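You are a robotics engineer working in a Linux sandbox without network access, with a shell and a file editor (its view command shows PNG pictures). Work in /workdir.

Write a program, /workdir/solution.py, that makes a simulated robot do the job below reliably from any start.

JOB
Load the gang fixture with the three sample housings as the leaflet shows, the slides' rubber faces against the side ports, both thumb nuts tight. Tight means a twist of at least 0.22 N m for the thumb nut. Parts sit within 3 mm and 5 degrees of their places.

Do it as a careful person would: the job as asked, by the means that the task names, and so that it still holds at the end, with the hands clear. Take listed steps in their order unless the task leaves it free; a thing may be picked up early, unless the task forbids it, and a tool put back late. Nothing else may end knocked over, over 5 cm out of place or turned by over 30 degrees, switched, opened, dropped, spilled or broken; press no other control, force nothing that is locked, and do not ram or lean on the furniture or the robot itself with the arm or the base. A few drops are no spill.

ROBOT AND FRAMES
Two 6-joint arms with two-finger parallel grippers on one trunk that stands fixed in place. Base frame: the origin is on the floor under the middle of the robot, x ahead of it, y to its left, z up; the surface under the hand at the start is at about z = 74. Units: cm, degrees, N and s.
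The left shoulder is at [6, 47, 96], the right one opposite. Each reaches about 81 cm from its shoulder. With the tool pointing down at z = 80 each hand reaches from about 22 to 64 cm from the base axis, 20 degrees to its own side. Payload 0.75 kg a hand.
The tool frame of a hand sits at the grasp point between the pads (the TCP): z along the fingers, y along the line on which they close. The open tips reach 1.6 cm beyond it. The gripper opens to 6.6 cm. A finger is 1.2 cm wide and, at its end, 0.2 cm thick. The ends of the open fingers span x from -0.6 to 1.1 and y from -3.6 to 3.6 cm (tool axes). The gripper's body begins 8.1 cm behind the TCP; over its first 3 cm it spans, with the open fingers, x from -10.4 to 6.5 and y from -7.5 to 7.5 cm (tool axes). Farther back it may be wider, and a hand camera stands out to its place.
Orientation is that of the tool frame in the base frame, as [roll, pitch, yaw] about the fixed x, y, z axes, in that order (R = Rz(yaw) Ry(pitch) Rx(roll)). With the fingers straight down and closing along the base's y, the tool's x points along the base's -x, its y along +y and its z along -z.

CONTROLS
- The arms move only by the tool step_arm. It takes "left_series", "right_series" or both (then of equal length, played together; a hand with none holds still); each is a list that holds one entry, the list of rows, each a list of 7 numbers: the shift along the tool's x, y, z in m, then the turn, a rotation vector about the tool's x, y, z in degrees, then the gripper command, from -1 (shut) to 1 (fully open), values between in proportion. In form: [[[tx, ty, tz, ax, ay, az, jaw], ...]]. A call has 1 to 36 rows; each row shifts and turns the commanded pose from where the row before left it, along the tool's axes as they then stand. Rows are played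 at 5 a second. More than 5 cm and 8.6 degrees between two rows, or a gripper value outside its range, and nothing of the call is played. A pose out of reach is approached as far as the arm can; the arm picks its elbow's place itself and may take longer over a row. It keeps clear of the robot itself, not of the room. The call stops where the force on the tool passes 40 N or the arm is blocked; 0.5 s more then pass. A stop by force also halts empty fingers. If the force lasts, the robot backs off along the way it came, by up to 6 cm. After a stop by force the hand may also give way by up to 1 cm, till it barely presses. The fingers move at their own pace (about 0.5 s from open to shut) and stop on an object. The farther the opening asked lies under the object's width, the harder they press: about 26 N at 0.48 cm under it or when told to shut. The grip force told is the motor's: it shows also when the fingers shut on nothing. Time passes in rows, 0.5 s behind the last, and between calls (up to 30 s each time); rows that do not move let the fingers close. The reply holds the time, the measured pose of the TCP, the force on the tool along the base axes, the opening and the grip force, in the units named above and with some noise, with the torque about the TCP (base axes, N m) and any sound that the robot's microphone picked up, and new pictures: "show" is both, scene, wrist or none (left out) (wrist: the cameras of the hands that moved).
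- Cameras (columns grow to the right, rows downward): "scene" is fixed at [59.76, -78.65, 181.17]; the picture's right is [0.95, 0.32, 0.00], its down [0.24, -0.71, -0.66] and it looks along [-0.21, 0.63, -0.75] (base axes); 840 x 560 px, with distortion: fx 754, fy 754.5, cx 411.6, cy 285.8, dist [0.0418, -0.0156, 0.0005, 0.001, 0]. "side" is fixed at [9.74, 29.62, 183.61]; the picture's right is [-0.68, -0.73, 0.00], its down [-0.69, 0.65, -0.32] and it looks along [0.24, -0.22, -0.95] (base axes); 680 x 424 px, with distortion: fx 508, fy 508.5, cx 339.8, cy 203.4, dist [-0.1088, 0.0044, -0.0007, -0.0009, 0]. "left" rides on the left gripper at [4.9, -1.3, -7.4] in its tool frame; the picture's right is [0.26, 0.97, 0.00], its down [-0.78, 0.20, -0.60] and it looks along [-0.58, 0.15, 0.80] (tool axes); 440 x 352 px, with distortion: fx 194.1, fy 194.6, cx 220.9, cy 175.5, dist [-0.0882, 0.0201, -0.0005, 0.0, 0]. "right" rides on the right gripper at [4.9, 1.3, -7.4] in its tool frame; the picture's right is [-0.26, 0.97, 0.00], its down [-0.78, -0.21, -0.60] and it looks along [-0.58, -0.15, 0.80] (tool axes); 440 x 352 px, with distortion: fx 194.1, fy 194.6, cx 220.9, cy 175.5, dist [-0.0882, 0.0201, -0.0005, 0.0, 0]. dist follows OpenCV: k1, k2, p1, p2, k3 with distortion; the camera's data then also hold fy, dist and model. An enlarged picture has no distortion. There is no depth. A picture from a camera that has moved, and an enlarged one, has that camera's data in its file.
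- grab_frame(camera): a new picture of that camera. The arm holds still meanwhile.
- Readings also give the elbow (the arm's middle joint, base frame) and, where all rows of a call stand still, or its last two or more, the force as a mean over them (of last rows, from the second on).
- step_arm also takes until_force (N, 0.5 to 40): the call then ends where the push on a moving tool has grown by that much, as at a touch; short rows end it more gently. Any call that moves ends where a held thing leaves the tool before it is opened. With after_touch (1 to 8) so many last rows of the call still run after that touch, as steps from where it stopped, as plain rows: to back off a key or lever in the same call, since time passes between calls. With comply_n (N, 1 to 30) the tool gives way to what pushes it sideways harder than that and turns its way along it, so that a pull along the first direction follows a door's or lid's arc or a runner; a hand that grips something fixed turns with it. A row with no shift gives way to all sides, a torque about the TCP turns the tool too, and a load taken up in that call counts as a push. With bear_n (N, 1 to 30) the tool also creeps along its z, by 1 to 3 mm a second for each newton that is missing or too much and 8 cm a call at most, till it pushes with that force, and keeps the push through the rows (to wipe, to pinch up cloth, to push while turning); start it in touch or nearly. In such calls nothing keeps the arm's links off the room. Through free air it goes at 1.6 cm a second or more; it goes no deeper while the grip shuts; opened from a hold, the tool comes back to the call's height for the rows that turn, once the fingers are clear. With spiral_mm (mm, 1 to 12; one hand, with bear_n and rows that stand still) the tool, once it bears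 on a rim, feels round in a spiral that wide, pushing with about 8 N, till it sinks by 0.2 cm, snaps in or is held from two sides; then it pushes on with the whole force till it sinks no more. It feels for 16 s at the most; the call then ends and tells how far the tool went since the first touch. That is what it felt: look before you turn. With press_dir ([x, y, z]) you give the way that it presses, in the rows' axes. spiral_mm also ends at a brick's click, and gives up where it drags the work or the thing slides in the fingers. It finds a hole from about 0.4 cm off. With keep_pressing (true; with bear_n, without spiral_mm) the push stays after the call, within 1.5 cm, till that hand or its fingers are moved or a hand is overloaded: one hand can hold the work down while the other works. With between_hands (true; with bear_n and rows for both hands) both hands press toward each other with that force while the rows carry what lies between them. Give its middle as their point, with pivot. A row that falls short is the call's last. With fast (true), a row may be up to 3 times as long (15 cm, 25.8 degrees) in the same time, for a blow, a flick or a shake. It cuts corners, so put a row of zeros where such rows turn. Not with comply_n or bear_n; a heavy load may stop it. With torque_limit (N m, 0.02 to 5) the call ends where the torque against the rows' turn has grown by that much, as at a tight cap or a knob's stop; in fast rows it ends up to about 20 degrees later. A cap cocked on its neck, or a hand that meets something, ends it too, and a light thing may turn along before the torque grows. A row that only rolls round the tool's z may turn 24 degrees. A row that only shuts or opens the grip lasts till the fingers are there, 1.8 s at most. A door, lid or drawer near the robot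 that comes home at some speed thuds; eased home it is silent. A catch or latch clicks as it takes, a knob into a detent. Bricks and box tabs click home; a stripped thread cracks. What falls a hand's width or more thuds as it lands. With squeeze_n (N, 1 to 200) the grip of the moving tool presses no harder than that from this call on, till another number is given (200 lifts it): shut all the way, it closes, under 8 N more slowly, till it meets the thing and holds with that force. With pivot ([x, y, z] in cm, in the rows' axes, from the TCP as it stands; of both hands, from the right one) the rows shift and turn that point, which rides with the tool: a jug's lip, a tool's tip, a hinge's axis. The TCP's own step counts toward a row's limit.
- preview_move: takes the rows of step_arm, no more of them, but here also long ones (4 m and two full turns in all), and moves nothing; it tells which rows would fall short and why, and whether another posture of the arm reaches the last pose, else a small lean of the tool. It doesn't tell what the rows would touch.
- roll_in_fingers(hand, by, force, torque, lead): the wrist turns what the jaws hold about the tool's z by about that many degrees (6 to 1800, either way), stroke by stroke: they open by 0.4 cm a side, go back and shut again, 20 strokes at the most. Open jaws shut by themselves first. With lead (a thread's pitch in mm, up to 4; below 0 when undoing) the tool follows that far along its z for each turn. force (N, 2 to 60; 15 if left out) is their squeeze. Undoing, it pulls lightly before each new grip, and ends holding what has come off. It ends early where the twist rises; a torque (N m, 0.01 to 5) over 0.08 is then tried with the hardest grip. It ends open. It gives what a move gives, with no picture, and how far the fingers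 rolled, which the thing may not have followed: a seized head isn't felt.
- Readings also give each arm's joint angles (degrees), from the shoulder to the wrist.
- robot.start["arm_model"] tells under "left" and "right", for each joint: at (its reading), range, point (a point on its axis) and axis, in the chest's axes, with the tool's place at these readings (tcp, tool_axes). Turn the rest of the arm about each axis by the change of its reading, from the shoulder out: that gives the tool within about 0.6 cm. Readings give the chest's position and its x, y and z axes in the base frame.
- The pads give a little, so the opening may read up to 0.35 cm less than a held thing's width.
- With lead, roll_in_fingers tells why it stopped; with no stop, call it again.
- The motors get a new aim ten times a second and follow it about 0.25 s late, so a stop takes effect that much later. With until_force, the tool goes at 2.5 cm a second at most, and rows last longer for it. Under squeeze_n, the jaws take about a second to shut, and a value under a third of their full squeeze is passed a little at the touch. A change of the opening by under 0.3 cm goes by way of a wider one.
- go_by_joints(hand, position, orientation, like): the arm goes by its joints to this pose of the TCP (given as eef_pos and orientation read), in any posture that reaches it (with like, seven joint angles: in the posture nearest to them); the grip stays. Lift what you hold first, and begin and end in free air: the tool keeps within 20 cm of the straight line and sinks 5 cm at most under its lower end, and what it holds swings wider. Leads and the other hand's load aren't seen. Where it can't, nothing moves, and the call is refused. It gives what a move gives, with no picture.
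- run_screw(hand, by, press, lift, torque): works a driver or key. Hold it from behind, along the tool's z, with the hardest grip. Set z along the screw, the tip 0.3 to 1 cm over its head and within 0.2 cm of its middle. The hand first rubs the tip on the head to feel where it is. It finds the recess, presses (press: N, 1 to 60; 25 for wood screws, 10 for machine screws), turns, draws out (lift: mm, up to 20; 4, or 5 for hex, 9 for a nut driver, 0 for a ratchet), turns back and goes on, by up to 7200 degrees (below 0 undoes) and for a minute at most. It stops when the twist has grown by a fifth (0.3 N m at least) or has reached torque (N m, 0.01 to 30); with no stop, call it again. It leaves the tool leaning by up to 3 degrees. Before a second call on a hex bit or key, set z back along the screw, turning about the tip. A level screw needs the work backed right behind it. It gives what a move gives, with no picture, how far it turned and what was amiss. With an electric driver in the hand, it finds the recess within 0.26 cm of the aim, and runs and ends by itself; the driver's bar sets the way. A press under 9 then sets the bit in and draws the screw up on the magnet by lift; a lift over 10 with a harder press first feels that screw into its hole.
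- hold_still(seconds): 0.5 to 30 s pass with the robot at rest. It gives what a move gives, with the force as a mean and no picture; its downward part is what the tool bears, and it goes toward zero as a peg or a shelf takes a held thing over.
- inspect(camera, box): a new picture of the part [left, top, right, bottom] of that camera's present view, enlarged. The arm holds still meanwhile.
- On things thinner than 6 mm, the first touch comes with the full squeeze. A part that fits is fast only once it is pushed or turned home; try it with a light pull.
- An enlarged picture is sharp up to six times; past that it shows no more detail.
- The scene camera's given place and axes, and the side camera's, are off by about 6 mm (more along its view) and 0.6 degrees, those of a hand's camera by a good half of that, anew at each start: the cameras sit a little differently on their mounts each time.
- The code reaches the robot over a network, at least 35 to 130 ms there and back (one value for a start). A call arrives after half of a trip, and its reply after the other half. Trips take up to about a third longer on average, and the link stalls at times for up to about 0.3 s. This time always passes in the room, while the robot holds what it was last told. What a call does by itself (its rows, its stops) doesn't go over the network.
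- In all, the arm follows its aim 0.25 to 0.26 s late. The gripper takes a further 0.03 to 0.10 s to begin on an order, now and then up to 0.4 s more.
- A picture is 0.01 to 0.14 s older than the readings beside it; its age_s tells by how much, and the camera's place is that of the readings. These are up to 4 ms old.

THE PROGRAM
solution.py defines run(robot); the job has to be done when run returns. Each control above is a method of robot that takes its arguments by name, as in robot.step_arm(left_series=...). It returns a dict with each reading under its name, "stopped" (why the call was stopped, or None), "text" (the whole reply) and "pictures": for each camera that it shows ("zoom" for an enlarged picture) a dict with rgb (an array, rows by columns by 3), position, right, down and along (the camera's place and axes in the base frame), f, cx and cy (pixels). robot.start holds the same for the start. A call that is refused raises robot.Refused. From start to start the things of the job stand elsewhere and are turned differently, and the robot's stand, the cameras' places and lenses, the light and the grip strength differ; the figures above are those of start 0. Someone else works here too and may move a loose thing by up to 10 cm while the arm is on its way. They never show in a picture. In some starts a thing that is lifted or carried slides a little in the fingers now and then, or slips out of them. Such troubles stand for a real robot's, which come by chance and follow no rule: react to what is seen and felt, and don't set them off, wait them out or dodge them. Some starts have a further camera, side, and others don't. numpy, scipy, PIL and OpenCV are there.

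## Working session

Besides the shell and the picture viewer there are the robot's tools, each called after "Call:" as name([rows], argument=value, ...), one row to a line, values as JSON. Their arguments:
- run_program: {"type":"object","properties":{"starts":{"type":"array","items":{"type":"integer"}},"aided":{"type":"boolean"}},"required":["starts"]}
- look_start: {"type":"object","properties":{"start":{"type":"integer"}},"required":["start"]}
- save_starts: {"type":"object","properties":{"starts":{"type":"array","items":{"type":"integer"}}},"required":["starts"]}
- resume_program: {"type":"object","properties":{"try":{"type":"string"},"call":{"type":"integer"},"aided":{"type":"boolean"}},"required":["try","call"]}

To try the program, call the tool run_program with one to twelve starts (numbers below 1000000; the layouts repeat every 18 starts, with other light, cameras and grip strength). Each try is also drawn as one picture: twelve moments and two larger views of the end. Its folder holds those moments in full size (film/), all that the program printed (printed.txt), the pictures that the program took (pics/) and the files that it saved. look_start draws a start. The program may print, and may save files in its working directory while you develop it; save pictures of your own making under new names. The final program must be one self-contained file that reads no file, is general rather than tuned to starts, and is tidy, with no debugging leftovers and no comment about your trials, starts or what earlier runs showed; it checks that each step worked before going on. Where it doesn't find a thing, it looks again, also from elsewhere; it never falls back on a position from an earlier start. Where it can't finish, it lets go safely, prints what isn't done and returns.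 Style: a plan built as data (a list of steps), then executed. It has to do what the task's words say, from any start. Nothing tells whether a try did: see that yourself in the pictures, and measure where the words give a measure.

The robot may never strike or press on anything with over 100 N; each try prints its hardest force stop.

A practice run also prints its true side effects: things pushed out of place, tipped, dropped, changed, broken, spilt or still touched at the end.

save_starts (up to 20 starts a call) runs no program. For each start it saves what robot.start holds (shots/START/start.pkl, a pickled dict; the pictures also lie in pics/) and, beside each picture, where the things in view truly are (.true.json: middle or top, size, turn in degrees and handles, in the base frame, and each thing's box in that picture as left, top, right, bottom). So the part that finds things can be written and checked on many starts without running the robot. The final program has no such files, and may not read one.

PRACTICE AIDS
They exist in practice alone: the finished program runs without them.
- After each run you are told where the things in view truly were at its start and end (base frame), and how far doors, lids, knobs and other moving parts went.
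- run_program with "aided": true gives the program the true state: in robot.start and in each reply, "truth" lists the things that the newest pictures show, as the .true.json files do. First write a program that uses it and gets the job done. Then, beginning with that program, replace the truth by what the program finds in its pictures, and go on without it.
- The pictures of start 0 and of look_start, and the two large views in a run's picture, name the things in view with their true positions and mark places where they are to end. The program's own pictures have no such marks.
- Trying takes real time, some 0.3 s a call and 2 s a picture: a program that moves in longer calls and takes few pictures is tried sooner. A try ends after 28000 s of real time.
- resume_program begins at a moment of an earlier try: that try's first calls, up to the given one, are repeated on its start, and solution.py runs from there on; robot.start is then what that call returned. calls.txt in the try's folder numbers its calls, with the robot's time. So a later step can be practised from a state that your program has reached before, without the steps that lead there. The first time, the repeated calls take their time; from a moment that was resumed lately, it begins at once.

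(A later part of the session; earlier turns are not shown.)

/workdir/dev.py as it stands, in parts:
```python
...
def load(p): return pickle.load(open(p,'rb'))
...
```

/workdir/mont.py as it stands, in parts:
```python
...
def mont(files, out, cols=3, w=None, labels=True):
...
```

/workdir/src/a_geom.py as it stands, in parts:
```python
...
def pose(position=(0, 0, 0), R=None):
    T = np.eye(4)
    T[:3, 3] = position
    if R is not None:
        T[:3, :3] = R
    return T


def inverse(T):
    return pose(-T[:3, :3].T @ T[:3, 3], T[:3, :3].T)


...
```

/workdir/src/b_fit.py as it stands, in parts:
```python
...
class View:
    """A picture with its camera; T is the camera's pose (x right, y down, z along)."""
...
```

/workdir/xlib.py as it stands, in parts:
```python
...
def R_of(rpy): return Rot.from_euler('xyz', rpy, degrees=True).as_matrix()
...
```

```bash
cd /workdir; cat dev.py xlib.py fixmodel.py; cat vis.py mont.py
```

```text
import glob, pickle, json, time
PIXEL_ORIGIN=0.5
for f in sorted(glob.glob('/workdir/src/[a-c]_*.py')): exec(open(f).read())
from mont import mont
def overlay(view,shape,T,k=1,col=(0,255,0),im=None,gamma=0.6,step=2.):
    if im is None:
        im=(255*(view.rgb/255.)**gamma).astype(np.uint8)[...,::-1].copy()
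        im=cv2.resize(im,None,fx=k,fy=k,interpolation=cv2.INTER_CUBIC)
    _,px,_=shape.visible_edges(view,T,step)
    for u in (px+.5)*k-.5:
        im[int(round(u[1]))%im.shape[0],int(round(u[0]))%im.shape[1]]=col
    return im
def load(p): return pickle.load(open(p,'rb'))
np.set_printoptions(precision=2,suppress=True,linewidth=170)
def bundle(make,P,free,items,reaches=(6,4,3,2,2),psig=0.15,step=4.,verbose=True):
    """items: dicts with view,T,sig ; refines P (dict) and the poses."""
    P=dict(P); P00=dict(P)
    for it in items: it.setdefault('T0',it['T'].copy()); it.setdefault('tw',np.zeros(6))
    for reach in reaches:
        S=make(P); Ss=[make({**P,k:P[k]+1e-5}) for k in free]; n=len(free); N=n+6*len(items)
        blocks=[]
        for i,it in enumerate(items):
            v,T=it['view'],it['T']; eye=apply(inverse(T),v.eye); sp=step*norm(eye-np.vstack(S.hulls).mean(0))/v.f[0]*1.00137
            X,D=S.edges(eye,sp); keep=v.inside(v.project(apply(T,X)),3)
            keep[keep]=~hidden(eye,X[keep],S.solids)&~hidden(v.eye,apply(T,X[keep]),v.blockers)
            px=v.project(apply(T,X[keep])); nr=unit(v.project(apply(T,(X+.01*D)[keep]))-px)[:,::-1]*[1,-1]
            J=np.zeros((len(px),n+6))
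            for j,Sj in enumerate(Ss):
                Xj=Sj.edges(eye,sp)[0]
                if len(Xj)==len(X): J[:,j]=((v.project(apply(T,Xj[keep]))-px)*nr).sum(1)/1e-5
            for j in range(6): J[:,n+j]=((v.project(apply(twisted(it['T0'],it['tw']+.001*np.eye(6)[j],it['T0'][:3,3]),X[keep]))-px)*nr).sum(1)/.001
            blocks.append((np.r_[:n,n+6*i:n+6*i+6],J,*edge_peaks(v,px,nr,reach+1,1.0)))
        pr=np.r_[np.full(n,psig),np.concatenate([it['sig'] for it in items])]**-2.
        cur=np.r_[[P[k]-P00[k] for k in free],np.concatenate([it['tw'] for it in items])]; d=np.zeros(N)
        for width in np.geomspace(.6*reach,.3*reach,4):
            H=np.diag(pr); g=-pr*cur; sh=[]
            for idx,J,off,st in blocks:
                miss=off-(J@d[idx])[:,None]; W=st/(st+5)*np.exp(-.5*(miss/width)**2); b=np.arange(len(J)),W.argmax(1); w=W[b]/(2*width)**2
                H[np.ix_(idx,idx)]+=J.T@(J*w[:,None]); g[idx]+=J.T@(w*off[b]); sh.append(((abs(miss[b])<1.1)&(st[b]>2.5)).mean())
            d=np.linalg.solve(H,g)
        for j,k in enumerate(free): P[k]+=d[j]
        for i,it in enumerate(items): it['tw']=it['tw']+d[n+6*i:n+6*i+6]; it['T']=twisted(it['T0'],it['tw'],it['T0'][:3,3]); it['share']=sh[i]
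        if verbose: print(reach,np.mean(sh))
    sd=np.sqrt(np.diag(np.linalg.inv(H)))
    print(', '.join(f'{k}={P[k]:.3f}'+(f'(?{sd[j]:.2f})' if sd[j]>.02 else '') for j,k in enumerate(free)))
    return P
import numpy as np, pickle, time, cv2
from scipy.spatial.transform import Rotation as Rot
def R_of(rpy): return Rot.from_euler('xyz', rpy, degrees=True).as_matrix()
def rv(v): return Rot.from_rotvec(np.radians(v)).as_matrix()
def rz(a):
    c,s=np.cos(np.radians(a)),np.sin(np.radians(a)); return np.array([[c,-s,0],[s,c,0],[0,0,1.]])
def ry(a):
    c,s=np.cos(np.radians(a)),np.sin(np.radians(a)); return np.array([[c,0,s],[0,1.,0],[-s,0,c]])
def rx(a):
    c,s=np.cos(np.radians(a)),np.sin(np.radians(a)); return np.array([[1.,0,0],[0,c,-s],[0,s,c]])
def tool(az,tilt,roll=0): return rz(az)@ry(180-tilt)@rz(roll)
L1,L2,L3,OFF=30.594,30.0,19.97,11.31
def sh(side): return np.array([6,47. if side=='left' else -47.,96])
def fk(side,q):
    A=rz(q[0]); F=A@ry(q[1]+q[2]); R=F@rz(q[3])@ry(q[4])@rz(q[5])
    return sh(side)+L1*(A@ry(q[1]+OFF))[:,2]+L2*F[:,2]+L3*R[:,2],R
def ik(side,p,R,near=None,maxd=60.3):
    w=p-L3*R[:,2]-sh(side); d=np.linalg.norm(w)
    if d>maxd: return None
    az=np.degrees(np.arctan2(w[1],w[0])); e=np.degrees(np.arccos((d*d-L1*L1-L2*L2)/(2*L1*L2)))
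    u=np.degrees(np.arctan2(np.hypot(w[0],w[1]),w[2])-np.arccos((d*d+L1*L1-L2*L2)/(2*L1*d)))
    M=(rz(az)@ry(u+e)).T@R
    q=np.array([az,u-OFF,e+OFF,*np.degrees([np.arctan2(M[1,2],M[0,2]),np.arccos(M[2,2]),np.arctan2(M[2,1],-M[2,0])])])
    if abs(q[5])>170 or q[4]>122 or q[4]<12 or q[1]>68 or abs(q[3])>120: return None
    return q
def qread(r,side):
    j=r[side+'_joint angles']; s=-1 if side=='left' else 1
    return np.array([s*j[0],j[1],j[3],s*j[4],j[5],s*j[6]])
LOG=[]
def slim(r): return {k:v for k,v in r.items() if k not in('pictures','text')}
class Arm:
    def __init__(s, robot, side):
        s.robot=robot; s.side=side; s.upd(robot.start); s.cp=s.p.copy(); s.cR=s.R.copy(); s.jaw=1.
    def upd(s,r):
        s.r=r; s.p=np.array(r[s.side+'_eef_pos']); s.R=R_of(r[s.side+'_orientation']); s.q=qread(r,s.side)
    def play(s,poses,tag='',**kw):
        rows=[]; q0=s.q
        for p,R in poses:
            rows.append([float(x) for x in (*(s.cR.T@(p-s.cp)/100),*np.degrees(Rot.from_matrix(s.cR.T@R).as_rotvec()),s.jaw)]); s.cp,s.cR=p,R
        for i in range(0,len(rows),36):
            r=s.robot.step_arm(**{s.side+'_series':[rows[i:i+36]]},**kw)
            if r['stopped']: break
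        s.upd(r); qc=ik(s.side,s.cp,s.cR,maxd=61)
        print(s.side[0],tag,'t',r['t'],'p',np.round(s.p,2),'err',np.round(s.p-s.cp,2),'dq',None if qc is None else np.round(s.q-qc,1),'F',r[s.side+'_contact_force'],'w',r[s.side+'_width'],r['stopped'] or '')
        LOG.append(dict(kind='move',side=s.side,cp=s.cp.copy(),cR=s.cR.copy(),q0=q0,r=slim(r),tag=tag))
        return r
    def goq(s,q,tag='',**kw):
        q0=ik(s.side,s.cp,s.cR,maxd=61); n=1
        while True:
            P=[fk(s.side,q0+(q-q0)*k/n) for k in range(n+1)]
            if all(np.linalg.norm(a[0]-b[0])<4 and np.degrees(Rot.from_matrix(a[1].T@b[1]).magnitude())<8.2 for a,b in zip(P,P[1:])): break
            n+=1
        return s.play(P[1:],tag,**kw)
    def go(s,p,R=None,step=2.,tag='',pad=0,**kw):
        R=s.cR if R is None else R; p=np.array(p,float)
        w=Rot.from_matrix(s.cR.T@R).as_rotvec()
        n=max(1,int(np.ceil(max(np.linalg.norm(p-s.cp)/step,np.degrees(np.linalg.norm(w))/7))))
        return s.play([(s.cp+(p-s.cp)*k/n,s.cR@Rot.from_rotvec(w*k/n).as_matrix()) for k in range(1,n+1)]+[(p,R)]*pad,tag,**kw)
    def zoom(s,box,tag=''):
        r=s.robot.inspect(camera=s.side,box=[int(b) for b in box]); LOG.append(dict(kind='pic',side=s.side,tag=tag,pic=r['pictures']['zoom'],r=slim(s.r),truth=r.get('truth'),zoom=True)); return r
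    def grab(s,tag=''):
        r=s.robot.grab_frame(camera=s.side); LOG.append(dict(kind='pic',side=s.side,tag=tag,pic=r['pictures'][s.side],r=slim(s.r),truth=r.get('truth'),zoom=False)); return r
def dump(): pickle.dump(LOG,open('log.pkl','wb'))
from dev import *
P0=dict(h0=1.2,wo=3.6,wi=2.7,hw=2.7,ch=.6,cw=.3,xf=-7.2,hf=2.2,xfi=-6.35,xs=0.35,rc=.6,rd=.5,xm=5.6,gw=.3,fw=.3,fc=.6,hh=2.0,hl=.8,xri=5.4,hr=3.0,
        xg0=5.8,xg1=7.1,gi=2.35,hg=4.5,gc=.5,xb0=7.1,xb1=7.9,hb=6.4,bc=.8,bw=.35,sx=-1.1,sy=15.5,sh=10.9,st=13.1,sr=.8,tr=.4,lx0=-8.75,lx1=-7.45,ly=5.5,px=9,py=18,kx=7.5,ky=16.5,kr=.5,pitch=9.)
def make(P):
    g=type('P',(),P); s=Shape(); h=g.h0
    s.box((-g.px,g.px),(-g.py,g.py),(0,h))
    s.outline([[g.lx0,-g.ly,h],[g.lx1,-g.ly,h],[g.lx1,g.ly,h],[g.lx0,g.ly,h]])
    for x in(-g.kx,g.kx):
        for y in(-g.ky,g.ky): s.ring([x,y,h+.03],g.kr)
    for y in(-g.sy,g.sy): s.lathe([g.sx,y,h],[(g.sr,0),(g.sr,g.sh),(g.tr,g.sh),(g.tr,g.st-.15),(g.tr-.12,g.st)],rings=(1,4))
    for y in(-g.pitch,0,g.pitch):
        for k in(-1,1):
            s.prism([[g.xf,y+k*a,h+b] for a,b in((g.wo,0),(g.wo,g.hw),(g.wi+g.cw,g.hw),(g.wi,g.hw-g.ch),(g.wi,0))],[g.xri-g.xf,0,0])
            s.prism([[g.xg0,y+k*a,h+b] for a,b in((g.wo,0),(g.wo,g.hg),(g.gi+g.gw,g.hg),(g.gi,g.hg-g.gc),(g.gi,0))],[g.xb0-g.xg0,0,0])
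        s.prism([[a,y-g.wi,h+b] for a,b in((g.xf,0),(g.xf,g.hf),(g.xfi-g.fw,g.hf),(g.xfi,g.hf-g.fc),(g.xfi,0))],[0,2*g.wi,0])
        s.prism([[a,y-g.wo,h+b] for a,b in((g.xb1,0),(g.xb1,g.hb),(g.xb0+g.bw,g.hb),(g.xb0,g.hb-g.bc),(g.xb0,0))],[0,2*g.wo,0])
        s.prism([[a,y-g.wo,h+b] for a,b in((g.xri,0),(g.xri,g.hr-g.rc),(g.xm,g.hr),(g.xg0,g.hr),(g.xg0,0))],[0,2*g.wo,0])
        s.box((g.xfi,g.xri),(y-g.wi,y+g.wi),(h,h+g.hl),edges=False)
        s.box((g.xs,g.xri),(y-g.wi,y+g.wi),(h,h+g.hh),edges=False)
        s.outline([[g.xs,y-g.wi,h+g.hh],[g.xs,y+g.wi,h+g.hh]],False)
    return s
C={0:(46.6,11.1),1:(57.2,1.1),2:(45.5,11.1),6:(47.3,23.3),7:(56.7,-1.3),4:(47.5,5.9)}

if __name__=='__main__':
    S=make(P0); items=[]
    for run,s in(('005',1),('005',4),('004',0),('004',1),('004',6),('004',7)):
        for l in load(f'runs/{run}_start{s}/log.pkl'):
            if l['kind']=='fix' and l['tag'] in('nestR','nestL','fixture'):
                v=View(l['pic']); T=pose([*C[s],74])
                d,sc=best_shift(v,S,T,110 if l['tag']!='fixture' else 44); T1=swung(v,T,d)
                f=fit_shape([v],S,T1,[.7,.7,.7,.5,.5,.5],reaches=(12,8,5,3,2)); print(s,l['cam'],round(f.share,2),end='; ')
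                if f.share>.4: items.append(dict(view=v,T=f.T,sig=[2,2,2,1,1,1],s=s))
    P=bundle(make,P0,[k for k in P0 if k not in('py','hl')],items,reaches=(8,6,4,3,2,2))
    pickle.dump((P,items),open('tmp/fixP.pkl','wb'))
    for it in items: print(it['s'],it['T'][:3,3],turn_of(it['T'][:3,:3]),round(it['share'],2))
    S=make(P); mont([overlay(it['view'],S,it['T']) for it in (items[0],items[3],items[4],items[7])],'tmp/a.png',2)
import numpy as np, cv2, pickle, json, glob
from scipy.spatial.transform import Rotation as Rot
class Cam:
    def __init__(s,d):
        s.rgb=d.get('rgb'); s.p=np.array(d['position'],float)
        R=np.array([d['right'],d['down'],d['along']],float).T
        u,_,vt=np.linalg.svd(R); s.R=u@vt
        s.K=np.array([[d['f'],0,d['cx']],[0,d.get('fy',d['f']),d['cy']],[0,0,1.]]); s.dist=np.array(d.get('dist',[0]*5),float)
    def proj(s,X):
        X=np.asarray(X,float); c=(X-s.p)@s.R; x=c[...,0]/c[...,2]; y=c[...,1]/c[...,2]
        k1,k2,p1,p2,k3=s.dist; r=x*x+y*y; g=1+k1*r+k2*r*r+k3*r**3
        return np.stack([s.K[0,0]*(x*g+2*p1*x*y+p2*(r+2*x*x))+s.K[0,2], s.K[1,1]*(y*g+p1*(r+2*y*y)+2*p2*x*y)+s.K[1,2]],-1)
    def ray(s,uv):
        uv=np.asarray(uv,float); n=cv2.undistortPoints(uv.reshape(-1,1,2),s.K,s.dist).reshape(uv.shape)
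        d=np.concatenate([n,np.ones(n.shape[:-1]+(1,))],-1)@s.R.T
        return d/np.linalg.norm(d,axis=-1,keepdims=True)
    def onz(s,uv,z):
        d=s.ray(uv); return s.p+d*((z-s.p[2])/d[...,2:3])
    def ortho(s,x0,x1,y0,y1,z,k=8):
        xs=np.arange(x1,x0,-1/k); ys=np.arange(y1,y0,-1/k)
        X=np.stack(np.meshgrid(xs,ys,indexing='ij')+(np.full((len(xs),len(ys)),z),),-1)
        m=s.proj(X).astype(np.float32); return cv2.remap(s.rgb,m[...,0],m[...,1],cv2.INTER_LINEAR)
def save(n,im): cv2.imwrite(n,im[...,::-1])
def truth(s):
    th={}
    for f in glob.glob(f'shots/{s}/pics/*.true.json'):
        for t in json.load(open(f))['things']: th[(t['name'],tuple(t['centre']))]=t
    return list(th.values())
import sys, cv2, numpy as np
def mont(files, out, cols=3, w=None, labels=True):
    ims=[cv2.imread(f) if isinstance(f,str) else f for f in files]
    if w: ims=[cv2.resize(i,(w,int(i.shape[0]*w/i.shape[1])),interpolation=cv2.INTER_AREA if w<i.shape[1] else cv2.INTER_CUBIC) for i in ims]
    H=max(i.shape[0] for i in ims); W=max(i.shape[1] for i in ims)
    rows=(len(ims)+cols-1)//cols
    o=np.zeros((rows*H,cols*W,3),np.uint8)
    for k,i in enumerate(ims):
        i=i.copy()
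        if labels and isinstance(files[k],str): cv2.putText(i,files[k][-28:],(3,12),0,0.4,(0,255,255),1)
        o[k//cols*H:k//cols*H+i.shape[0],k%cols*W:k%cols*W+i.shape[1]]=i
    cv2.imwrite(out,o)
if __name__=='__main__':
    mont(sys.argv[4:],sys.argv[1],int(sys.argv[2]),int(sys.argv[3]) or None)
```

View /workdir/start0/pics/000_scene.png

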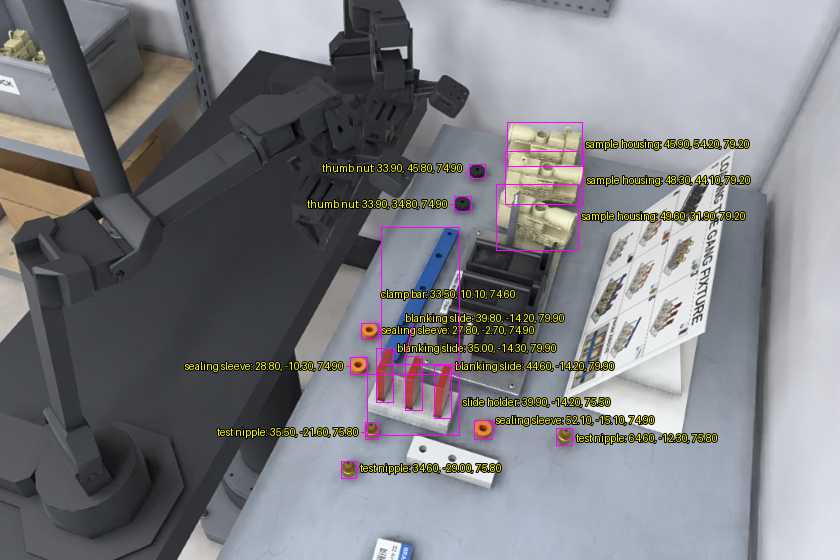

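```bash
cd /workdir; ls pics tmp runs runs/* | head -150; cat x2.py; cat x3.py; cat tmp/ids.txt; cat tab.py
```

```text
pics:

runs:
001_start0
003_start0
004_start0
004_start1
004_start6
004_start7
005_start1
005_start4

runs/001_start0:
calls.txt
film
film.png
pics
printed.txt
solution.py

runs/003_start0:
calls.txt
film
film.png
log.pkl
pics
printed.txt
solution.py

runs/004_start0:
calls.txt
film
film.png
log.pkl
pics
printed.txt
solution.py

runs/004_start1:
calls.txt
film
film.png
log.pkl
pics
printed.txt
solution.py

runs/004_start6:
calls.txt
film
film.png
log.pkl
pics
printed.txt
solution.py

runs/004_start7:
calls.txt
film
film.png
log.pkl
pics
printed.txt
solution.py

runs/005_start1:
calls.txt
film
film.png
log.pkl
pics
printed.txt
solution.py

runs/005_start4:
calls.txt
film
film.png
log.pkl
pics
printed.txt
solution.py

tmp:
a.png
b.png
c.png
fixP.pkl
ids.txt
BODY=np.array([[x,y,z] for x in(-10.4,6.5) for y in(-7.5,7.5) for z in(-8.1,-13)]+[[0,-3.6,1.6],[0,3.6,1.6]])
def pj(d,X):
    c=np.array([d['right'],d['down'],d['along']])@(np.array(X)-d['position']); return np.array([d['cx'],d['cy']])+d['f']*c[:2]/c[2],c[2]
def run(robot):
    t0=time.time()
    key=min(FIX,key=lambda k:np.linalg.norm(np.array(k)-robot.start['left_eef_pos'])); seed,(fx,fy)=FIX[key]
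    rng=np.random.default_rng(seed); F=np.array([fx,fy,76.])
    arms=[Arm(robot,'left'),Arm(robot,'right')]
    LOG.append(dict(kind='start',seed=seed,F=F,st=robot.start))
    park={}
    for a in arms:
        s=1 if a.side=='left' else -1
        park[a.side]=ik(a.side,np.array([26,s*58,108.]),tool(0,0)); a.goq(park[a.side],'park')
    truth=robot.start['truth']
    for cam in('scene','side'):
        d=robot.start['pictures'][cam]; H,W=d['rgb'].shape[:2]
        r=robot.grab_frame(camera=cam); LOG.append(dict(kind='fix',cam=cam,tag='all',pic=r['pictures'][cam],truth=r['truth']))
        tg=[('fixture',F+[0,0,3],24)]+[('housing',t['centre'],0) for t in r['truth'] if 'housing' in t['name']]
        for tag,X,rad in tg:
            uv,z=pj(d,X); h=max(H/12,rad*d['f']/z*.8); w=max(W/12,rad*d['f']/z*.8)
            box=[int(np.clip(v,0,m)) for v,m in zip((uv[0]-w,uv[1]-h,uv[0]+w,uv[1]+h),(W,H,W,H))]
            try: q=robot.inspect(camera=cam,box=box); LOG.append(dict(kind='fix',cam=cam,tag=tag,X=X,pic=q['pictures']['zoom'],truth=r['truth']))
            except robot.Refused as e: print(e)
    for a in arms:
        d=robot.start['pictures'][a.side]; R0=R_of(robot.start[a.side+'_orientation'])
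        Rc=R0.T@np.array([d['right'],d['down'],d['along']]).T; pc=R0.T@(d['position']-np.array(robot.start[a.side+'_eef_pos']))
        views=[]
        while len(views)<20:
            p=F+[rng.uniform(-16,4),rng.uniform(-20,20),rng.uniform(17,26)]
            az=np.degrees(np.arctan2(*(p-sh(a.side))[[1,0]]))
            R=tool(az+rng.uniform(-35,35),rng.uniform(0,55),rng.uniform(-170,170))
            q=ik(a.side,p,R)
            if q is None or (BODY@R.T+p)[:,2].min()<92 or (BODY@R.T+p)[:,0].max()>fx+12: continue
            c=(R@Rc).T@(F-p-R@pc); uv=194*c[:2]/c[2]+[220,176]
            if c[2]<0 or not(150<uv[0]<290 and 55<uv[1]<135): continue
            views.append(q)
        views.sort(key=lambda q:round(q[5]/90))
        for k,q in enumerate(views):
            p,R=fk(a.side,q)
            for qq in (ik(a.side,a.cp,a.cR,maxd=61),): 
                lo=min((BODY@fk(a.side,qq+(q-qq)*t)[1].T+fk(a.side,qq+(q-qq)*t)[0])[:,2].min() for t in np.linspace(0,1,12))
                if lo<91: a.goq((qq+q)/2-[0,10,0,0,0,0],'via')
            a.goq(q,'view'); a.grab('view')
            if k%7==3:
                a.zoom([110,0,330,176],'viewzoom')
            if k==10:
                for sg in (1,-1):
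                    dq=sg*np.array([2,-2,2,3,-3,3.]); dq[2]=abs(dq[2]) if q[2]<26 else dq[2]
                    a.goq(q+dq,'off'); a.goq(q,'back'); a.grab('back')
        a.goq(park[a.side],'park')
        for jaw in (1,0.,-0.5,-1):
            a.jaw=jaw; a.go(a.cp,pad=3,tag='jaw')
            if jaw in (1,-1): a.zoom([130,80,310,224],'fingers')
        a.jaw=1; a.go(a.cp,pad=2)
    print(robot.preview_move(left_series=[[[0,0,0.01,0,0,0,1],[0,0,-0.9,0,0,0,1]]]))
    print('time',time.time()-t0)
    dump()
def pj(d,X):
    c=np.array([d['right'],d['down'],d['along']])@(np.array(X)-d['position']); return np.array([d['cx'],d['cy']])+d['f']*c[:2]/c[2],c[2]
def run(robot):
    key=min(FIX,key=lambda k:np.linalg.norm(np.array(k)-robot.start['left_eef_pos'])); seed,(fx,fy)=FIX[key]
    F=np.array([fx,fy,76.])
    arms=[Arm(robot,'left'),Arm(robot,'right')]
    for a in arms:
        s=1 if a.side=='left' else -1
        a.goq(ik(a.side,np.array([26,36 if s>0 else -60,108.]),tool(0,0)),'park')
    for cam in('scene','side'):
        d=robot.start['pictures'][cam]; H,W=d['rgb'].shape[:2]
        r=robot.grab_frame(camera=cam); LOG.append(dict(kind='fix',cam=cam,tag='all',pic=r['pictures'][cam],truth=r['truth']))
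        tg=[('nestR',F+[1,-9,2]),('nestL',F+[1,9,2])]
        for n in ('sealing sleeve','test nipple','thumb nut','blanking slide'):
            c=[t for t in r['truth'] if t['name']==n]
            if c: tg.append((n,min(c,key=lambda t:np.linalg.norm(np.array(t['centre'])-d['position']))['centre']))
        for tag,X in tg:
            uv,z=pj(d,X); h=H/12; w=W/12
            box=[int(np.clip(v,0,m)) for v,m in zip((uv[0]-w,uv[1]-h,uv[0]+w,uv[1]+h),(W,H,W,H))]
            try: q=robot.inspect(camera=cam,box=box); LOG.append(dict(kind='fix',cam=cam,tag=tag,X=X,pic=q['pictures']['zoom'],truth=r['truth']))
            except robot.Refused as e: print(e)
    a=arms[1]; d=robot.start['pictures']['right']; R0=R_of(robot.start['right_orientation'])
    pc=R0.T@(d['position']-np.array(robot.start['right_eef_pos']));Rc=R0.T@np.array([d['right'],d['down'],d['along']]).T
    if seed==1:
      for X in ([44.9,-36.7,75.8],[52.3,-43.2,74.9]):
        X=np.array(X); az=np.degrees(np.arctan2(*(X-sh('right'))[[1,0]]))
        R=tool(az,35); p=X+[0,0,4.2]+rz(az)@[-2,0,0]
        a.goq(ik('right',p+[0,0,10],R)); a.go(p)
        c=(a.R@Rc).T@(X-a.p-a.R@pc); uv=194*c[:2]/c[2]+[220,176]
        a.zoom([uv[0]-55,uv[1]-44,uv[0]+55,uv[1]+44],'part'); a.go(p+[0,0,10])
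    dump(); print('.'*3000)
FIX= {(27.32, 9.58, 106.77): (0, (46.6, 11.1)), (28.25, 6.16, 104.68): (1, (57.2, 1.1)), (37.46, 18.43, 101.56): (2, (45.5, 11.1)), (34.69, 23.39, 105.66): (6, (47.3, 23.3)), (33.28, 11.82, 101.54): (7, (56.7, -1.3)), (33.54, 11.3, 101.51): (4, (47.5, 5.9)), (32.1, 14.88, 105.59): (9, (48.3, 10)), (33.04, 12.58, 101.57): (13, (47, 12))}
import json,glob,pickle,numpy as np
for s in range(18):
    th={}
    for f in glob.glob(f'shots/{s}/pics/*.true.json'):
        for t in json.load(open(f))['things']:
            th[(t['name'],tuple(t['centre']))]=t
    st=pickle.load(open(f'shots/{s}/start.pkl','rb'))
    print('==',s, st['left_eef_pos'],st['right_eef_pos'], 'scene',st['pictures']['scene']['position'],st['pictures']['scene']['f'],'side',st['pictures']['side']['position'],st['pictures']['side']['f'], st['pictures']['left']['f'])
    names=sorted(set(k[0] for k in th))
    for n in names:
        print('  ',n[-7:],' '.join(f"({t['centre'][0]},{t['centre'][1]},{t['centre'][2]}|{t.get('yaw',999):.0f}{'' if not t.get('tilt') else 'T%d'%t['tilt']})" for k,t in sorted(th.items()) if k[0]==n))
print(st['pictures']['left'].keys())
```

```bash
cd /workdir; cat > t3.py <<'E'
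from dev import *
ims=[]
for s in (0,6,1,7):
    for l in load(f'runs/004_start{s}/log.pkl'):
        if l['kind']=='fix' and l['tag']=='housing':
            print(s,l['cam'],l['X'],[t for t in l['truth'] if t['centre']==l['X']], l['pic']['f'], l['pic']['rgb'].shape)
            ims.append(l['pic']['rgb'][...,::-1].copy())
mont(ims[:6],'tmp/a.png',3,640)
mont(ims[6:12],'tmp/b.png',3,640)
E
python3 t3.py
```

```text
0 scene [49.6, 31.9, 79.2] [{'name': 'sample housing', 'centre': [49.6, 31.9, 79.2], 'size': [14.8, 5.2, 10.4], 'yaw': 170.0, 'tilt': 0, 'foot_top_z': [74.0, 84.4]}] 4531.4 (564, 840, 3)
0 scene [48.3, 44.1, 79.2] [{'name': 'sample housing', 'centre': [48.3, 44.1, 79.2], 'size': [14.8, 5.2, 10.4], 'yaw': -173.0, 'tilt': 0, 'foot_top_z': [74.0, 84.4]}] 4531.4 (564, 840, 3)
0 scene [45.9, 54.2, 79.2] [{'name': 'sample housing', 'centre': [45.9, 54.2, 79.2], 'size': [14.8, 5.2, 10.4], 'yaw': 1.0, 'tilt': 0, 'foot_top_z': [74.0, 84.4]}] 4546.7 (564, 840, 3)
0 side [49.6, 31.9, 79.2] [{'name': 'sample housing', 'centre': [49.6, 31.9, 79.2], 'size': [14.8, 5.2, 10.4], 'yaw': 170.0, 'tilt': 0, 'foot_top_z': [74.0, 84.4]}] 2971.2 (423, 680, 3)
0 side [48.3, 44.1, 79.2] [{'name': 'sample housing', 'centre': [48.3, 44.1, 79.2], 'size': [14.8, 5.2, 10.4], 'yaw': -173.0, 'tilt': 0, 'foot_top_z': [74.0, 84.4]}] 2896.0 (423, 680, 3)
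0 side [45.9, 54.2, 79.2] [{'name': 'sample housing', 'centre': [45.9, 54.2, 79.2], 'size': [14.8, 5.2, 10.4], 'yaw': 1.0, 'tilt': 0, 'foot_top_z': [74.0, 84.4]}] 2807.8 (423, 680, 3)
6 scene [52.9, 45.2, 79.2] [{'name': 'sample housing', 'centre': [52.9, 45.2, 79.2], 'size': [14.8, 5.2, 10.4], 'yaw': 170.0, 'tilt': 0, 'foot_top_z': [74.0, 84.4]}] 3427.7 (564, 840, 3)
6 scene [50.3, 55.4, 79.2] [{'name': 'sample housing', 'centre': [50.3, 55.4, 79.2], 'size': [14.8, 5.2, 10.4], 'yaw': 174.0, 'tilt': 0, 'foot_top_z': [74.0, 84.4]}] 3425.7 (564, 840, 3)
6 scene [38.7, 65.3, 79.2] [{'name': 'sample housing', 'centre': [38.7, 65.3, 79.2], 'size': [14.8, 5.2, 10.4], 'yaw': -18.0, 'tilt': 0, 'foot_top_z': [74.0, 84.4]}] 3419.8 (564, 840, 3)
6 side [52.9, 45.2, 79.2] [{'name': 'sample housing', 'centre': [52.9, 45.2, 79.2], 'size': [14.8, 5.2, 10.4], 'yaw': 170.0, 'tilt': 0, 'foot_top_z': [74.0, 84.4]}] 3072.6 (423, 680, 3)
6 side [50.3, 55.4, 79.2] [{'name': 'sample housing', 'centre': [50.3, 55.4, 79.2], 'size': [14.8, 5.2, 10.4], 'yaw': 174.0, 'tilt': 0, 'foot_top_z': [74.0, 84.4]}] 3036.6 (423, 680, 3)
6 side [38.7, 65.3, 79.2] [{'name': 'sample housing', 'centre': [38.7, 65.3, 79.2], 'size': [14.8, 5.2, 10.4], 'yaw': -18.0, 'tilt': 0, 'foot_top_z': [74.0, 84.4]}] 2984.0 (423, 680, 3)
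1 scene [67.3, 25.6, 79.2] [{'name': 'sample housing', 'centre': [67.3, 25.6, 79.2], 'size': [14.8, 5.2, 10.4], 'yaw': -16.0, 'tilt': 0, 'foot_top_z': [74.0, 84.4]}] 3397.9 (564, 840, 3)
1 scene [60.9, 36.8, 79.2] [{'name': 'sample housing', 'centre': [60.9, 36.8, 79.2], 'size': [14.8, 5.2, 10.4], 'yaw': -13.0, 'tilt': 0, 'foot_top_z': [74.0, 84.4]}] 3394.0 (564, 840, 3)
1 scene [57.0, 46.8, 79.2] [{'name': 'sample housing', 'centre': [57.0, 46.8, 79.2], 'size': [14.8, 5.2, 10.4], 'yaw': 174.0, 'tilt': 0, 'foot_top_z': [74.0, 84.4]}] 3389.3 (564, 840, 3)
1 side [67.3, 25.6, 79.2] [{'name': 'sample housing', 'centre': [67.3, 25.6, 79.2], 'size': [14.8, 5.2, 10.4], 'yaw': -16.0, 'tilt': 0, 'foot_top_z': [74.0, 84.4]}] 2914.5 (423, 680, 3)
1 side [60.9, 36.8, 79.2] [{'name': 'sample housing', 'centre': [60.9, 36.8, 79.2], 'size': [14.8, 5.2, 10.4], 'yaw': -13.0, 'tilt': 0, 'foot_top_z': [74.0, 84.4]}] 2918.2 (423, 680, 3)
1 side [57.0, 46.8, 79.2] [{'name': 'sample housing', 'centre': [57.0, 46.8, 79.2], 'size': [14.8, 5.2, 10.4], 'yaw': 174.0, 'tilt': 0, 'foot_top_z': [74.0, 84.4]}] 2922.1 (423, 680, 3)
7 scene [71.2, 22.2, 79.2] [{'name': 'sample housing', 'centre': [71.2, 22.2, 79.2], 'size': [14.8, 5.2, 10.4], 'yaw': 169.0, 'tilt': 0, 'foot_top_z': [74.0, 84.4]}] 3489.7 (564, 840, 3)
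7 scene [62.5, 31.0, 79.2] [{'name': 'sample housing', 'centre': [62.5, 31.0, 79.2], 'size': [14.8, 5.2, 10.4], 'yaw': 175.0, 'tilt': 0, 'foot_top_z': [74.0, 84.4]}] 3489.7 (564, 840, 3)
7 scene [60.7, 41.8, 79.2] [{'name': 'sample housing', 'centre': [60.7, 41.8, 79.2], 'size': [14.8, 5.2, 10.4], 'yaw': 160.0, 'tilt': 0, 'foot_top_z': [74.0, 84.4]}] 3504.0 (564, 840, 3)
7 side [71.2, 22.2, 79.2] [{'name': 'sample housing', 'centre': [71.2, 22.2, 79.2], 'size': [14.8, 5.2, 10.4], 'yaw': 169.0, 'tilt': 0, 'foot_top_z': [74.0, 84.4]}] 3227.4 (423, 680, 3)
7 side [62.5, 31.0, 79.2] [{'name': 'sample housing', 'centre': [62.5, 31.0, 79.2], 'size': [14.8, 5.2, 10.4], 'yaw': 175.0, 'tilt': 0, 'foot_top_z': [74.0, 84.4]}] 3229.0 (423, 680, 3)
7 side [60.7, 41.8, 79.2] [{'name': 'sample housing', 'centre': [60.7, 41.8, 79.2], 'size': [14.8, 5.2, 10.4], 'yaw': 160.0, 'tilt': 0, 'foot_top_z': [74.0, 84.4]}] 3224.9 (423, 680, 3)
```

View /workdir/tmp/a.png

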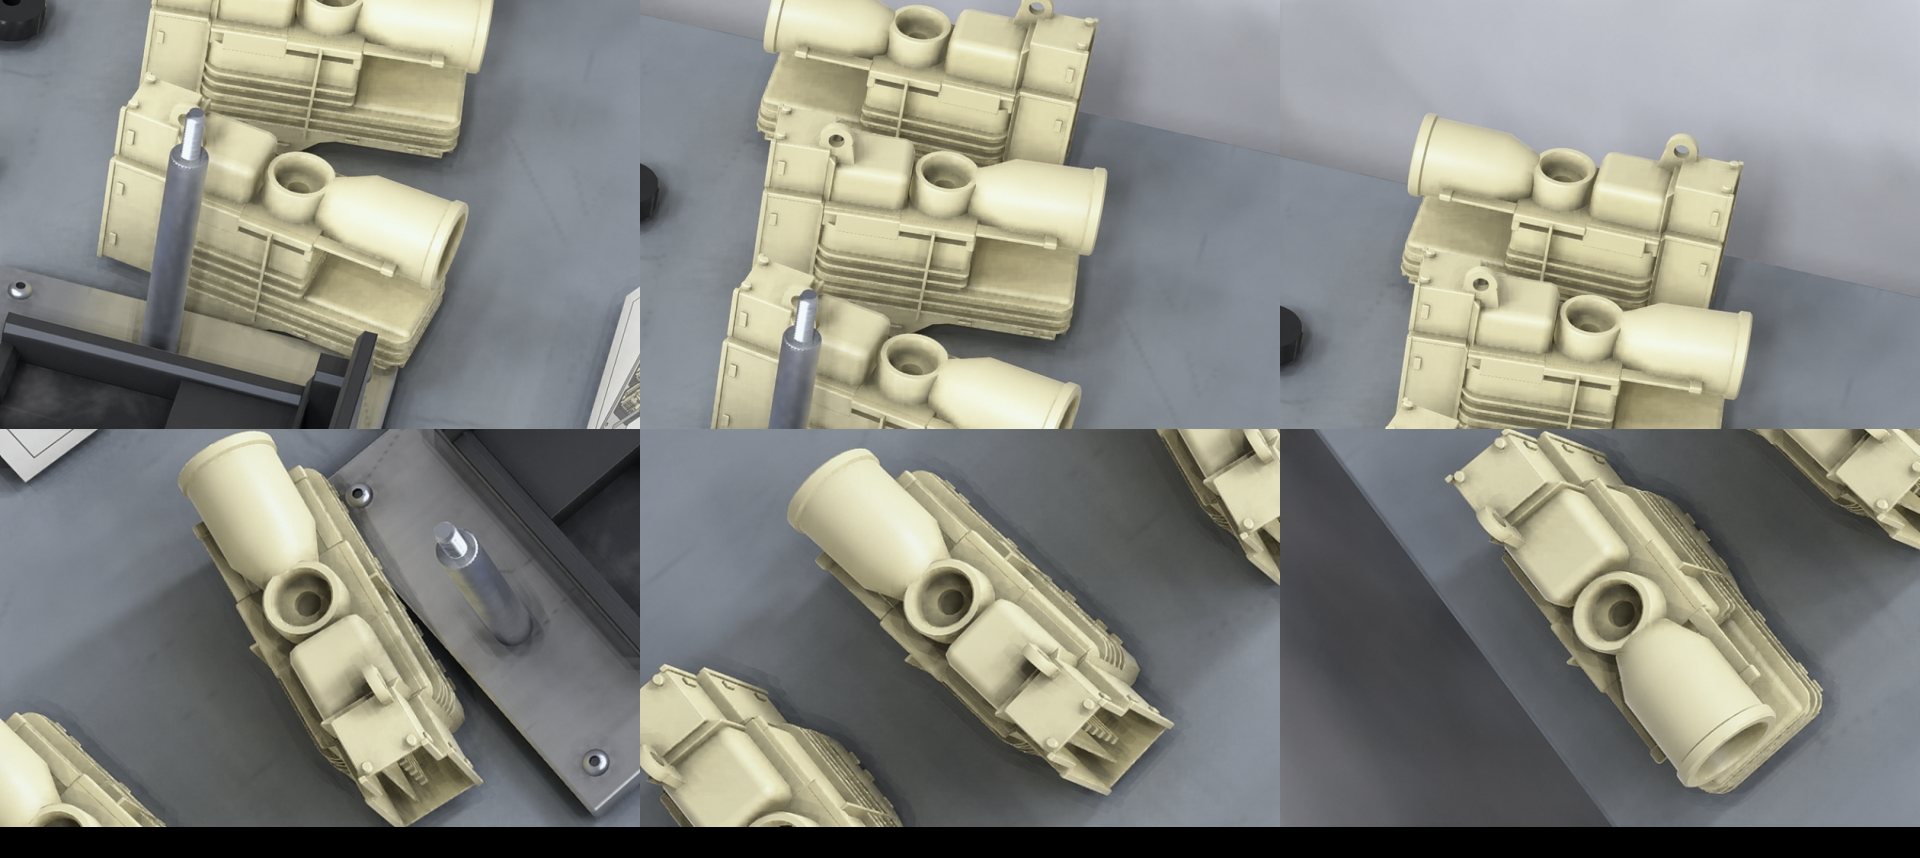

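```bash
cd /workdir; cat > t3.py <<'E'
from dev import *
L=load('runs/004_start0/log.pkl')
ims=[l['pic']['rgb'][...,::-1].copy() for l in L if l['kind']=='pic' and l['tag']=='view']
g=lambda im:(255*(im/255.)**.6).astype(np.uint8)
f=[l['pic']['rgb'][...,::-1].copy() for l in L if l['kind']=='pic' and l['tag']=='fingers']
mont([g(i) for i in [ims[0],ims[8],ims[22],ims[30]]+f],'tmp/a.png',4,480)
E
python3 t3.py; cat t1.py t2.py | head -80
```

```text
from fixmodel import *
P,items=load('tmp/fixP.pkl') if 0 else (None,None)
P=dict(P0); P.update(h0=1.2, wo=3.6, wi=2.72, hw=2.6, ch=0.3, cw=0.3, xf=-7.19, hf=1.7, xfi=-6.28, xs=0.6, rc=0.4, rd=0.4, xm=5.7, gw=0.3, fw=0.3, fc=0.3, hh=2.16, xri=5.4, hr=2.9, xg0=5.88, xg1=7.15, gi=2.26, hg=4.8, gc=0.35, xb0=7.18, xb1=8.0, hb=6.55, bc=0.45, bw=0.3, sx=-1.1, sy=15.5, sh=11.0, st=13.3, sr=0.8, tr=0.4, lx0=-8.85, lx1=-7.52, ly=5.5, px=9., kx=7.5, ky=16.5, kr=0.47, pitch=9.)
P.update(wo=3.605, wi=2.719, hw=2.553, ch=0.285, cw=0.272, xf=-7.142, hf=1.623, xfi=-6.274, xs=0.668, rc=0.5, xm=5.9, gw=0.277, fw=0.315, fc=0.362, hh=2.128, xri=5.608, hr=3.35, xg0=5.980, gi=2.253, hg=4.762, gc=0.365, xb0=7.263, xb1=8.083, hb=6.518, bc=0.491, bw=0.308, sx=-1.039, sh=10.976, st=13.275, sr=0.798, tr=0.395, lx0=-8.794, lx1=-7.469, ly=5.524, kr=0.441,hl=.6)
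S=make(P); items=[]
for run,s in(('005',1),('005',4),('004',0),('004',1),('004',6),('004',7)):
    for l in load(f'runs/{run}_start{s}/log.pkl'):
        if l['kind']=='fix' and l['tag'] in('nestR','nestL','fixture'):
            v=View(l['pic']); T=pose([*C[s],74])
            d,sc=best_shift(v,S,T,110 if l['tag']!='fixture' else 44); T1=swung(v,T,d)
            f=fit_shape([v],S,T1,[.7,.7,.7,.3,.3,.3],reaches=(12,8,5,3,2))
            if f.share>.55: items.append(dict(view=v,T=f.T,sig=[2,2,2,.5,.5,.5],s=s))
P=bundle(make,P,[k for k in P if k not in('py','hl','px','sy','pitch','h0','kx','ky','rd','xg1')],items,reaches=(5,4,3,2,2),psig=.05)
from dev import *
from xlib import R_of
l=[l for l in load(f'runs/004_start0/log.pkl') if l['kind']=='pic' and l['tag']=='view']
def toolview(x):
    v=View(x['pic']); s=x['side']; v.T=inverse(pose(x['r'][s+'_eef_pos'],R_of(x['r'][s+'_orientation'])))@v.T; return v
v=toolview(l[3]); print(v.T)
def ony(v,px,y):
    r=v.rays(np.array(px)/2-.25); return v.eye+r*(y-v.eye[1])/r[1]
for px in ((566,311),(551,340),(607,670),(581,372),(635,652)): print('R',ony(v,px,3.3))
for px in ((313,249),(319,272),(160,610),(291,303),(140,605)): print('L',ony(v,px,-3.3))
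v=toolview(l[25]); print(v.T)
for px in ((1193,311),(1207,340),(1145,650)): print('L',ony(v,np.array(px)-[880,0],-3.3))
for px in ((1438,251),(1433,275),(1590,605)): print('R',ony(v,np.array(px)-[880,0],3.3))
# triangulate ridge: mirror trick
v=toolview(l[3])
def tri(a,b):
    ra=v.rays(np.array(a)/2-.25); rb=v.rays(np.array(b)/2-.25)*[1,-1,1]; ea=v.eye; eb=v.eye*[1,-1,1]
    t=np.linalg.lstsq(np.c_[ra,-rb],eb-ea,rcond=None)[0]; return ea+t[0]*ra,eb+t[1]*rb
print(tri((715,432),(80,327)),tri((581,372),(291,303)),tri((635,652),(140,605)),tri((795,555),(37,455)),tri((566,311),(313,249)),tri((551,340),(319,272)))
```

View /workdir/tmp/a.png

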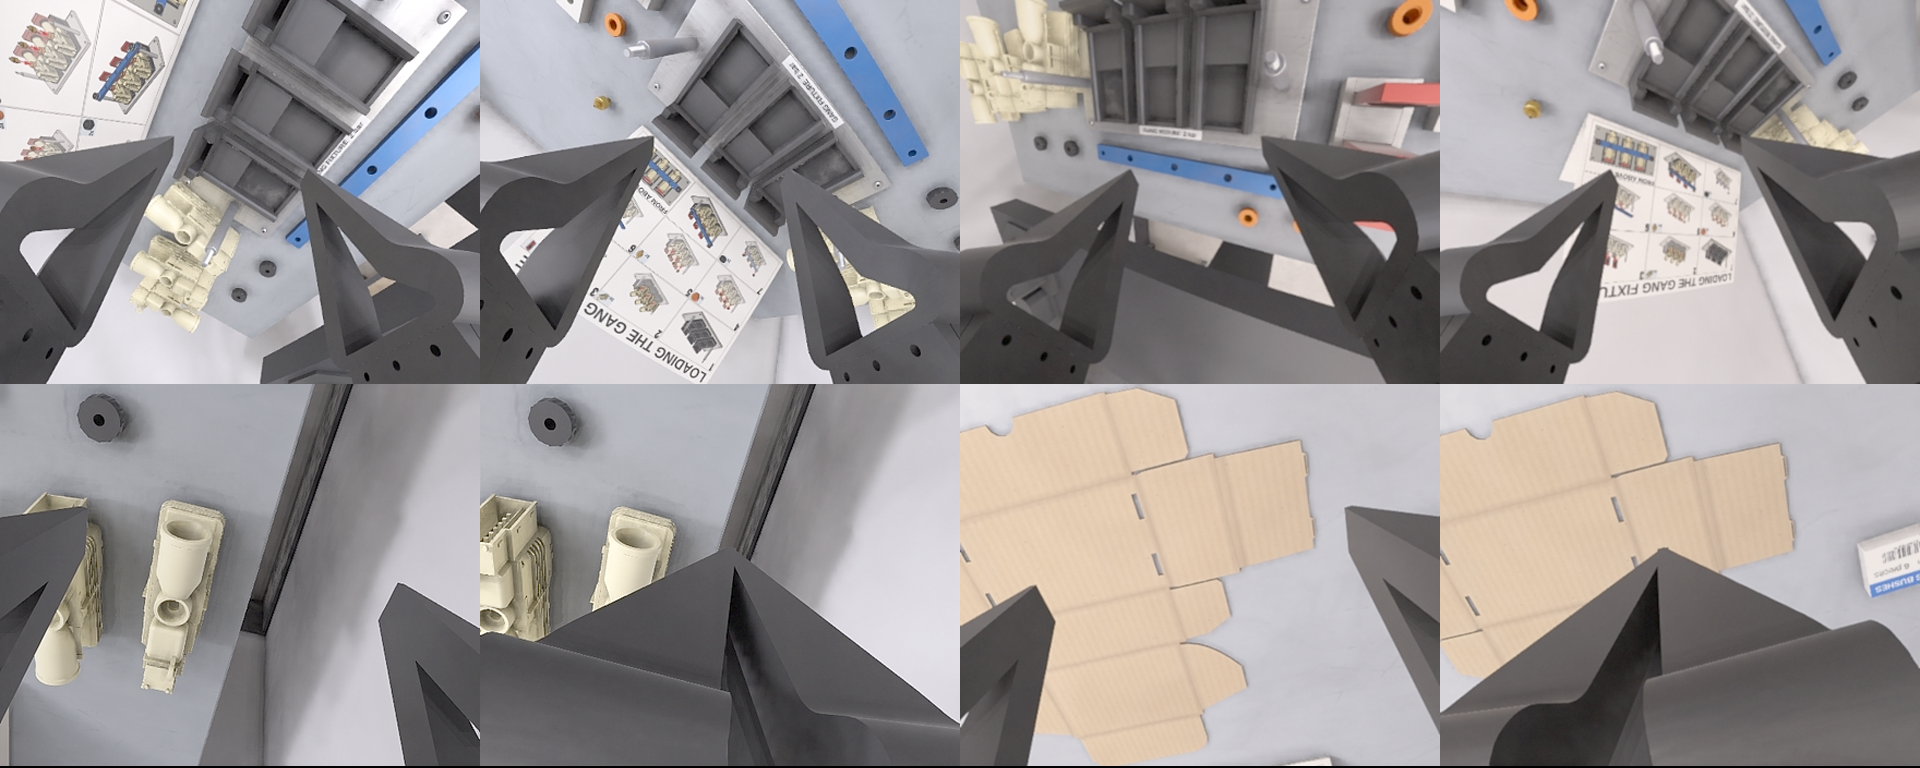

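```bash
cd /workdir; cat > t4.py <<'E'
from dev import *
from xlib import R_of
def toolview(pic,r,s):
    v=View(pic); v.T=inverse(pose(r[s+'_eef_pos'],R_of(r[s+'_orientation'])))@v.T; return v
L=load('runs/004_start0/log.pkl')
l=[l for l in L if l['kind']=='pic' and l['tag']=='view'][3]
v=toolview(l['pic'],l['r'],'left'); print(v.T)
im=(255*(np.clip(v.rgb/160.,0,1))**.7).astype(np.uint8)[...,::-1]
im=cv2.resize(im[100:],None,fx=4,fy=4,interpolation=cv2.INTER_CUBIC)
cv2.imwrite('tmp/a.png',im)
E
python3 t4.py
```

```text
[[ 0.25 -0.78 -0.58  4.86]
 [ 0.97  0.2   0.15 -1.21]
 [-0.   -0.6   0.8  -7.36]
 [ 0.    0.    0.    1.  ]]
```

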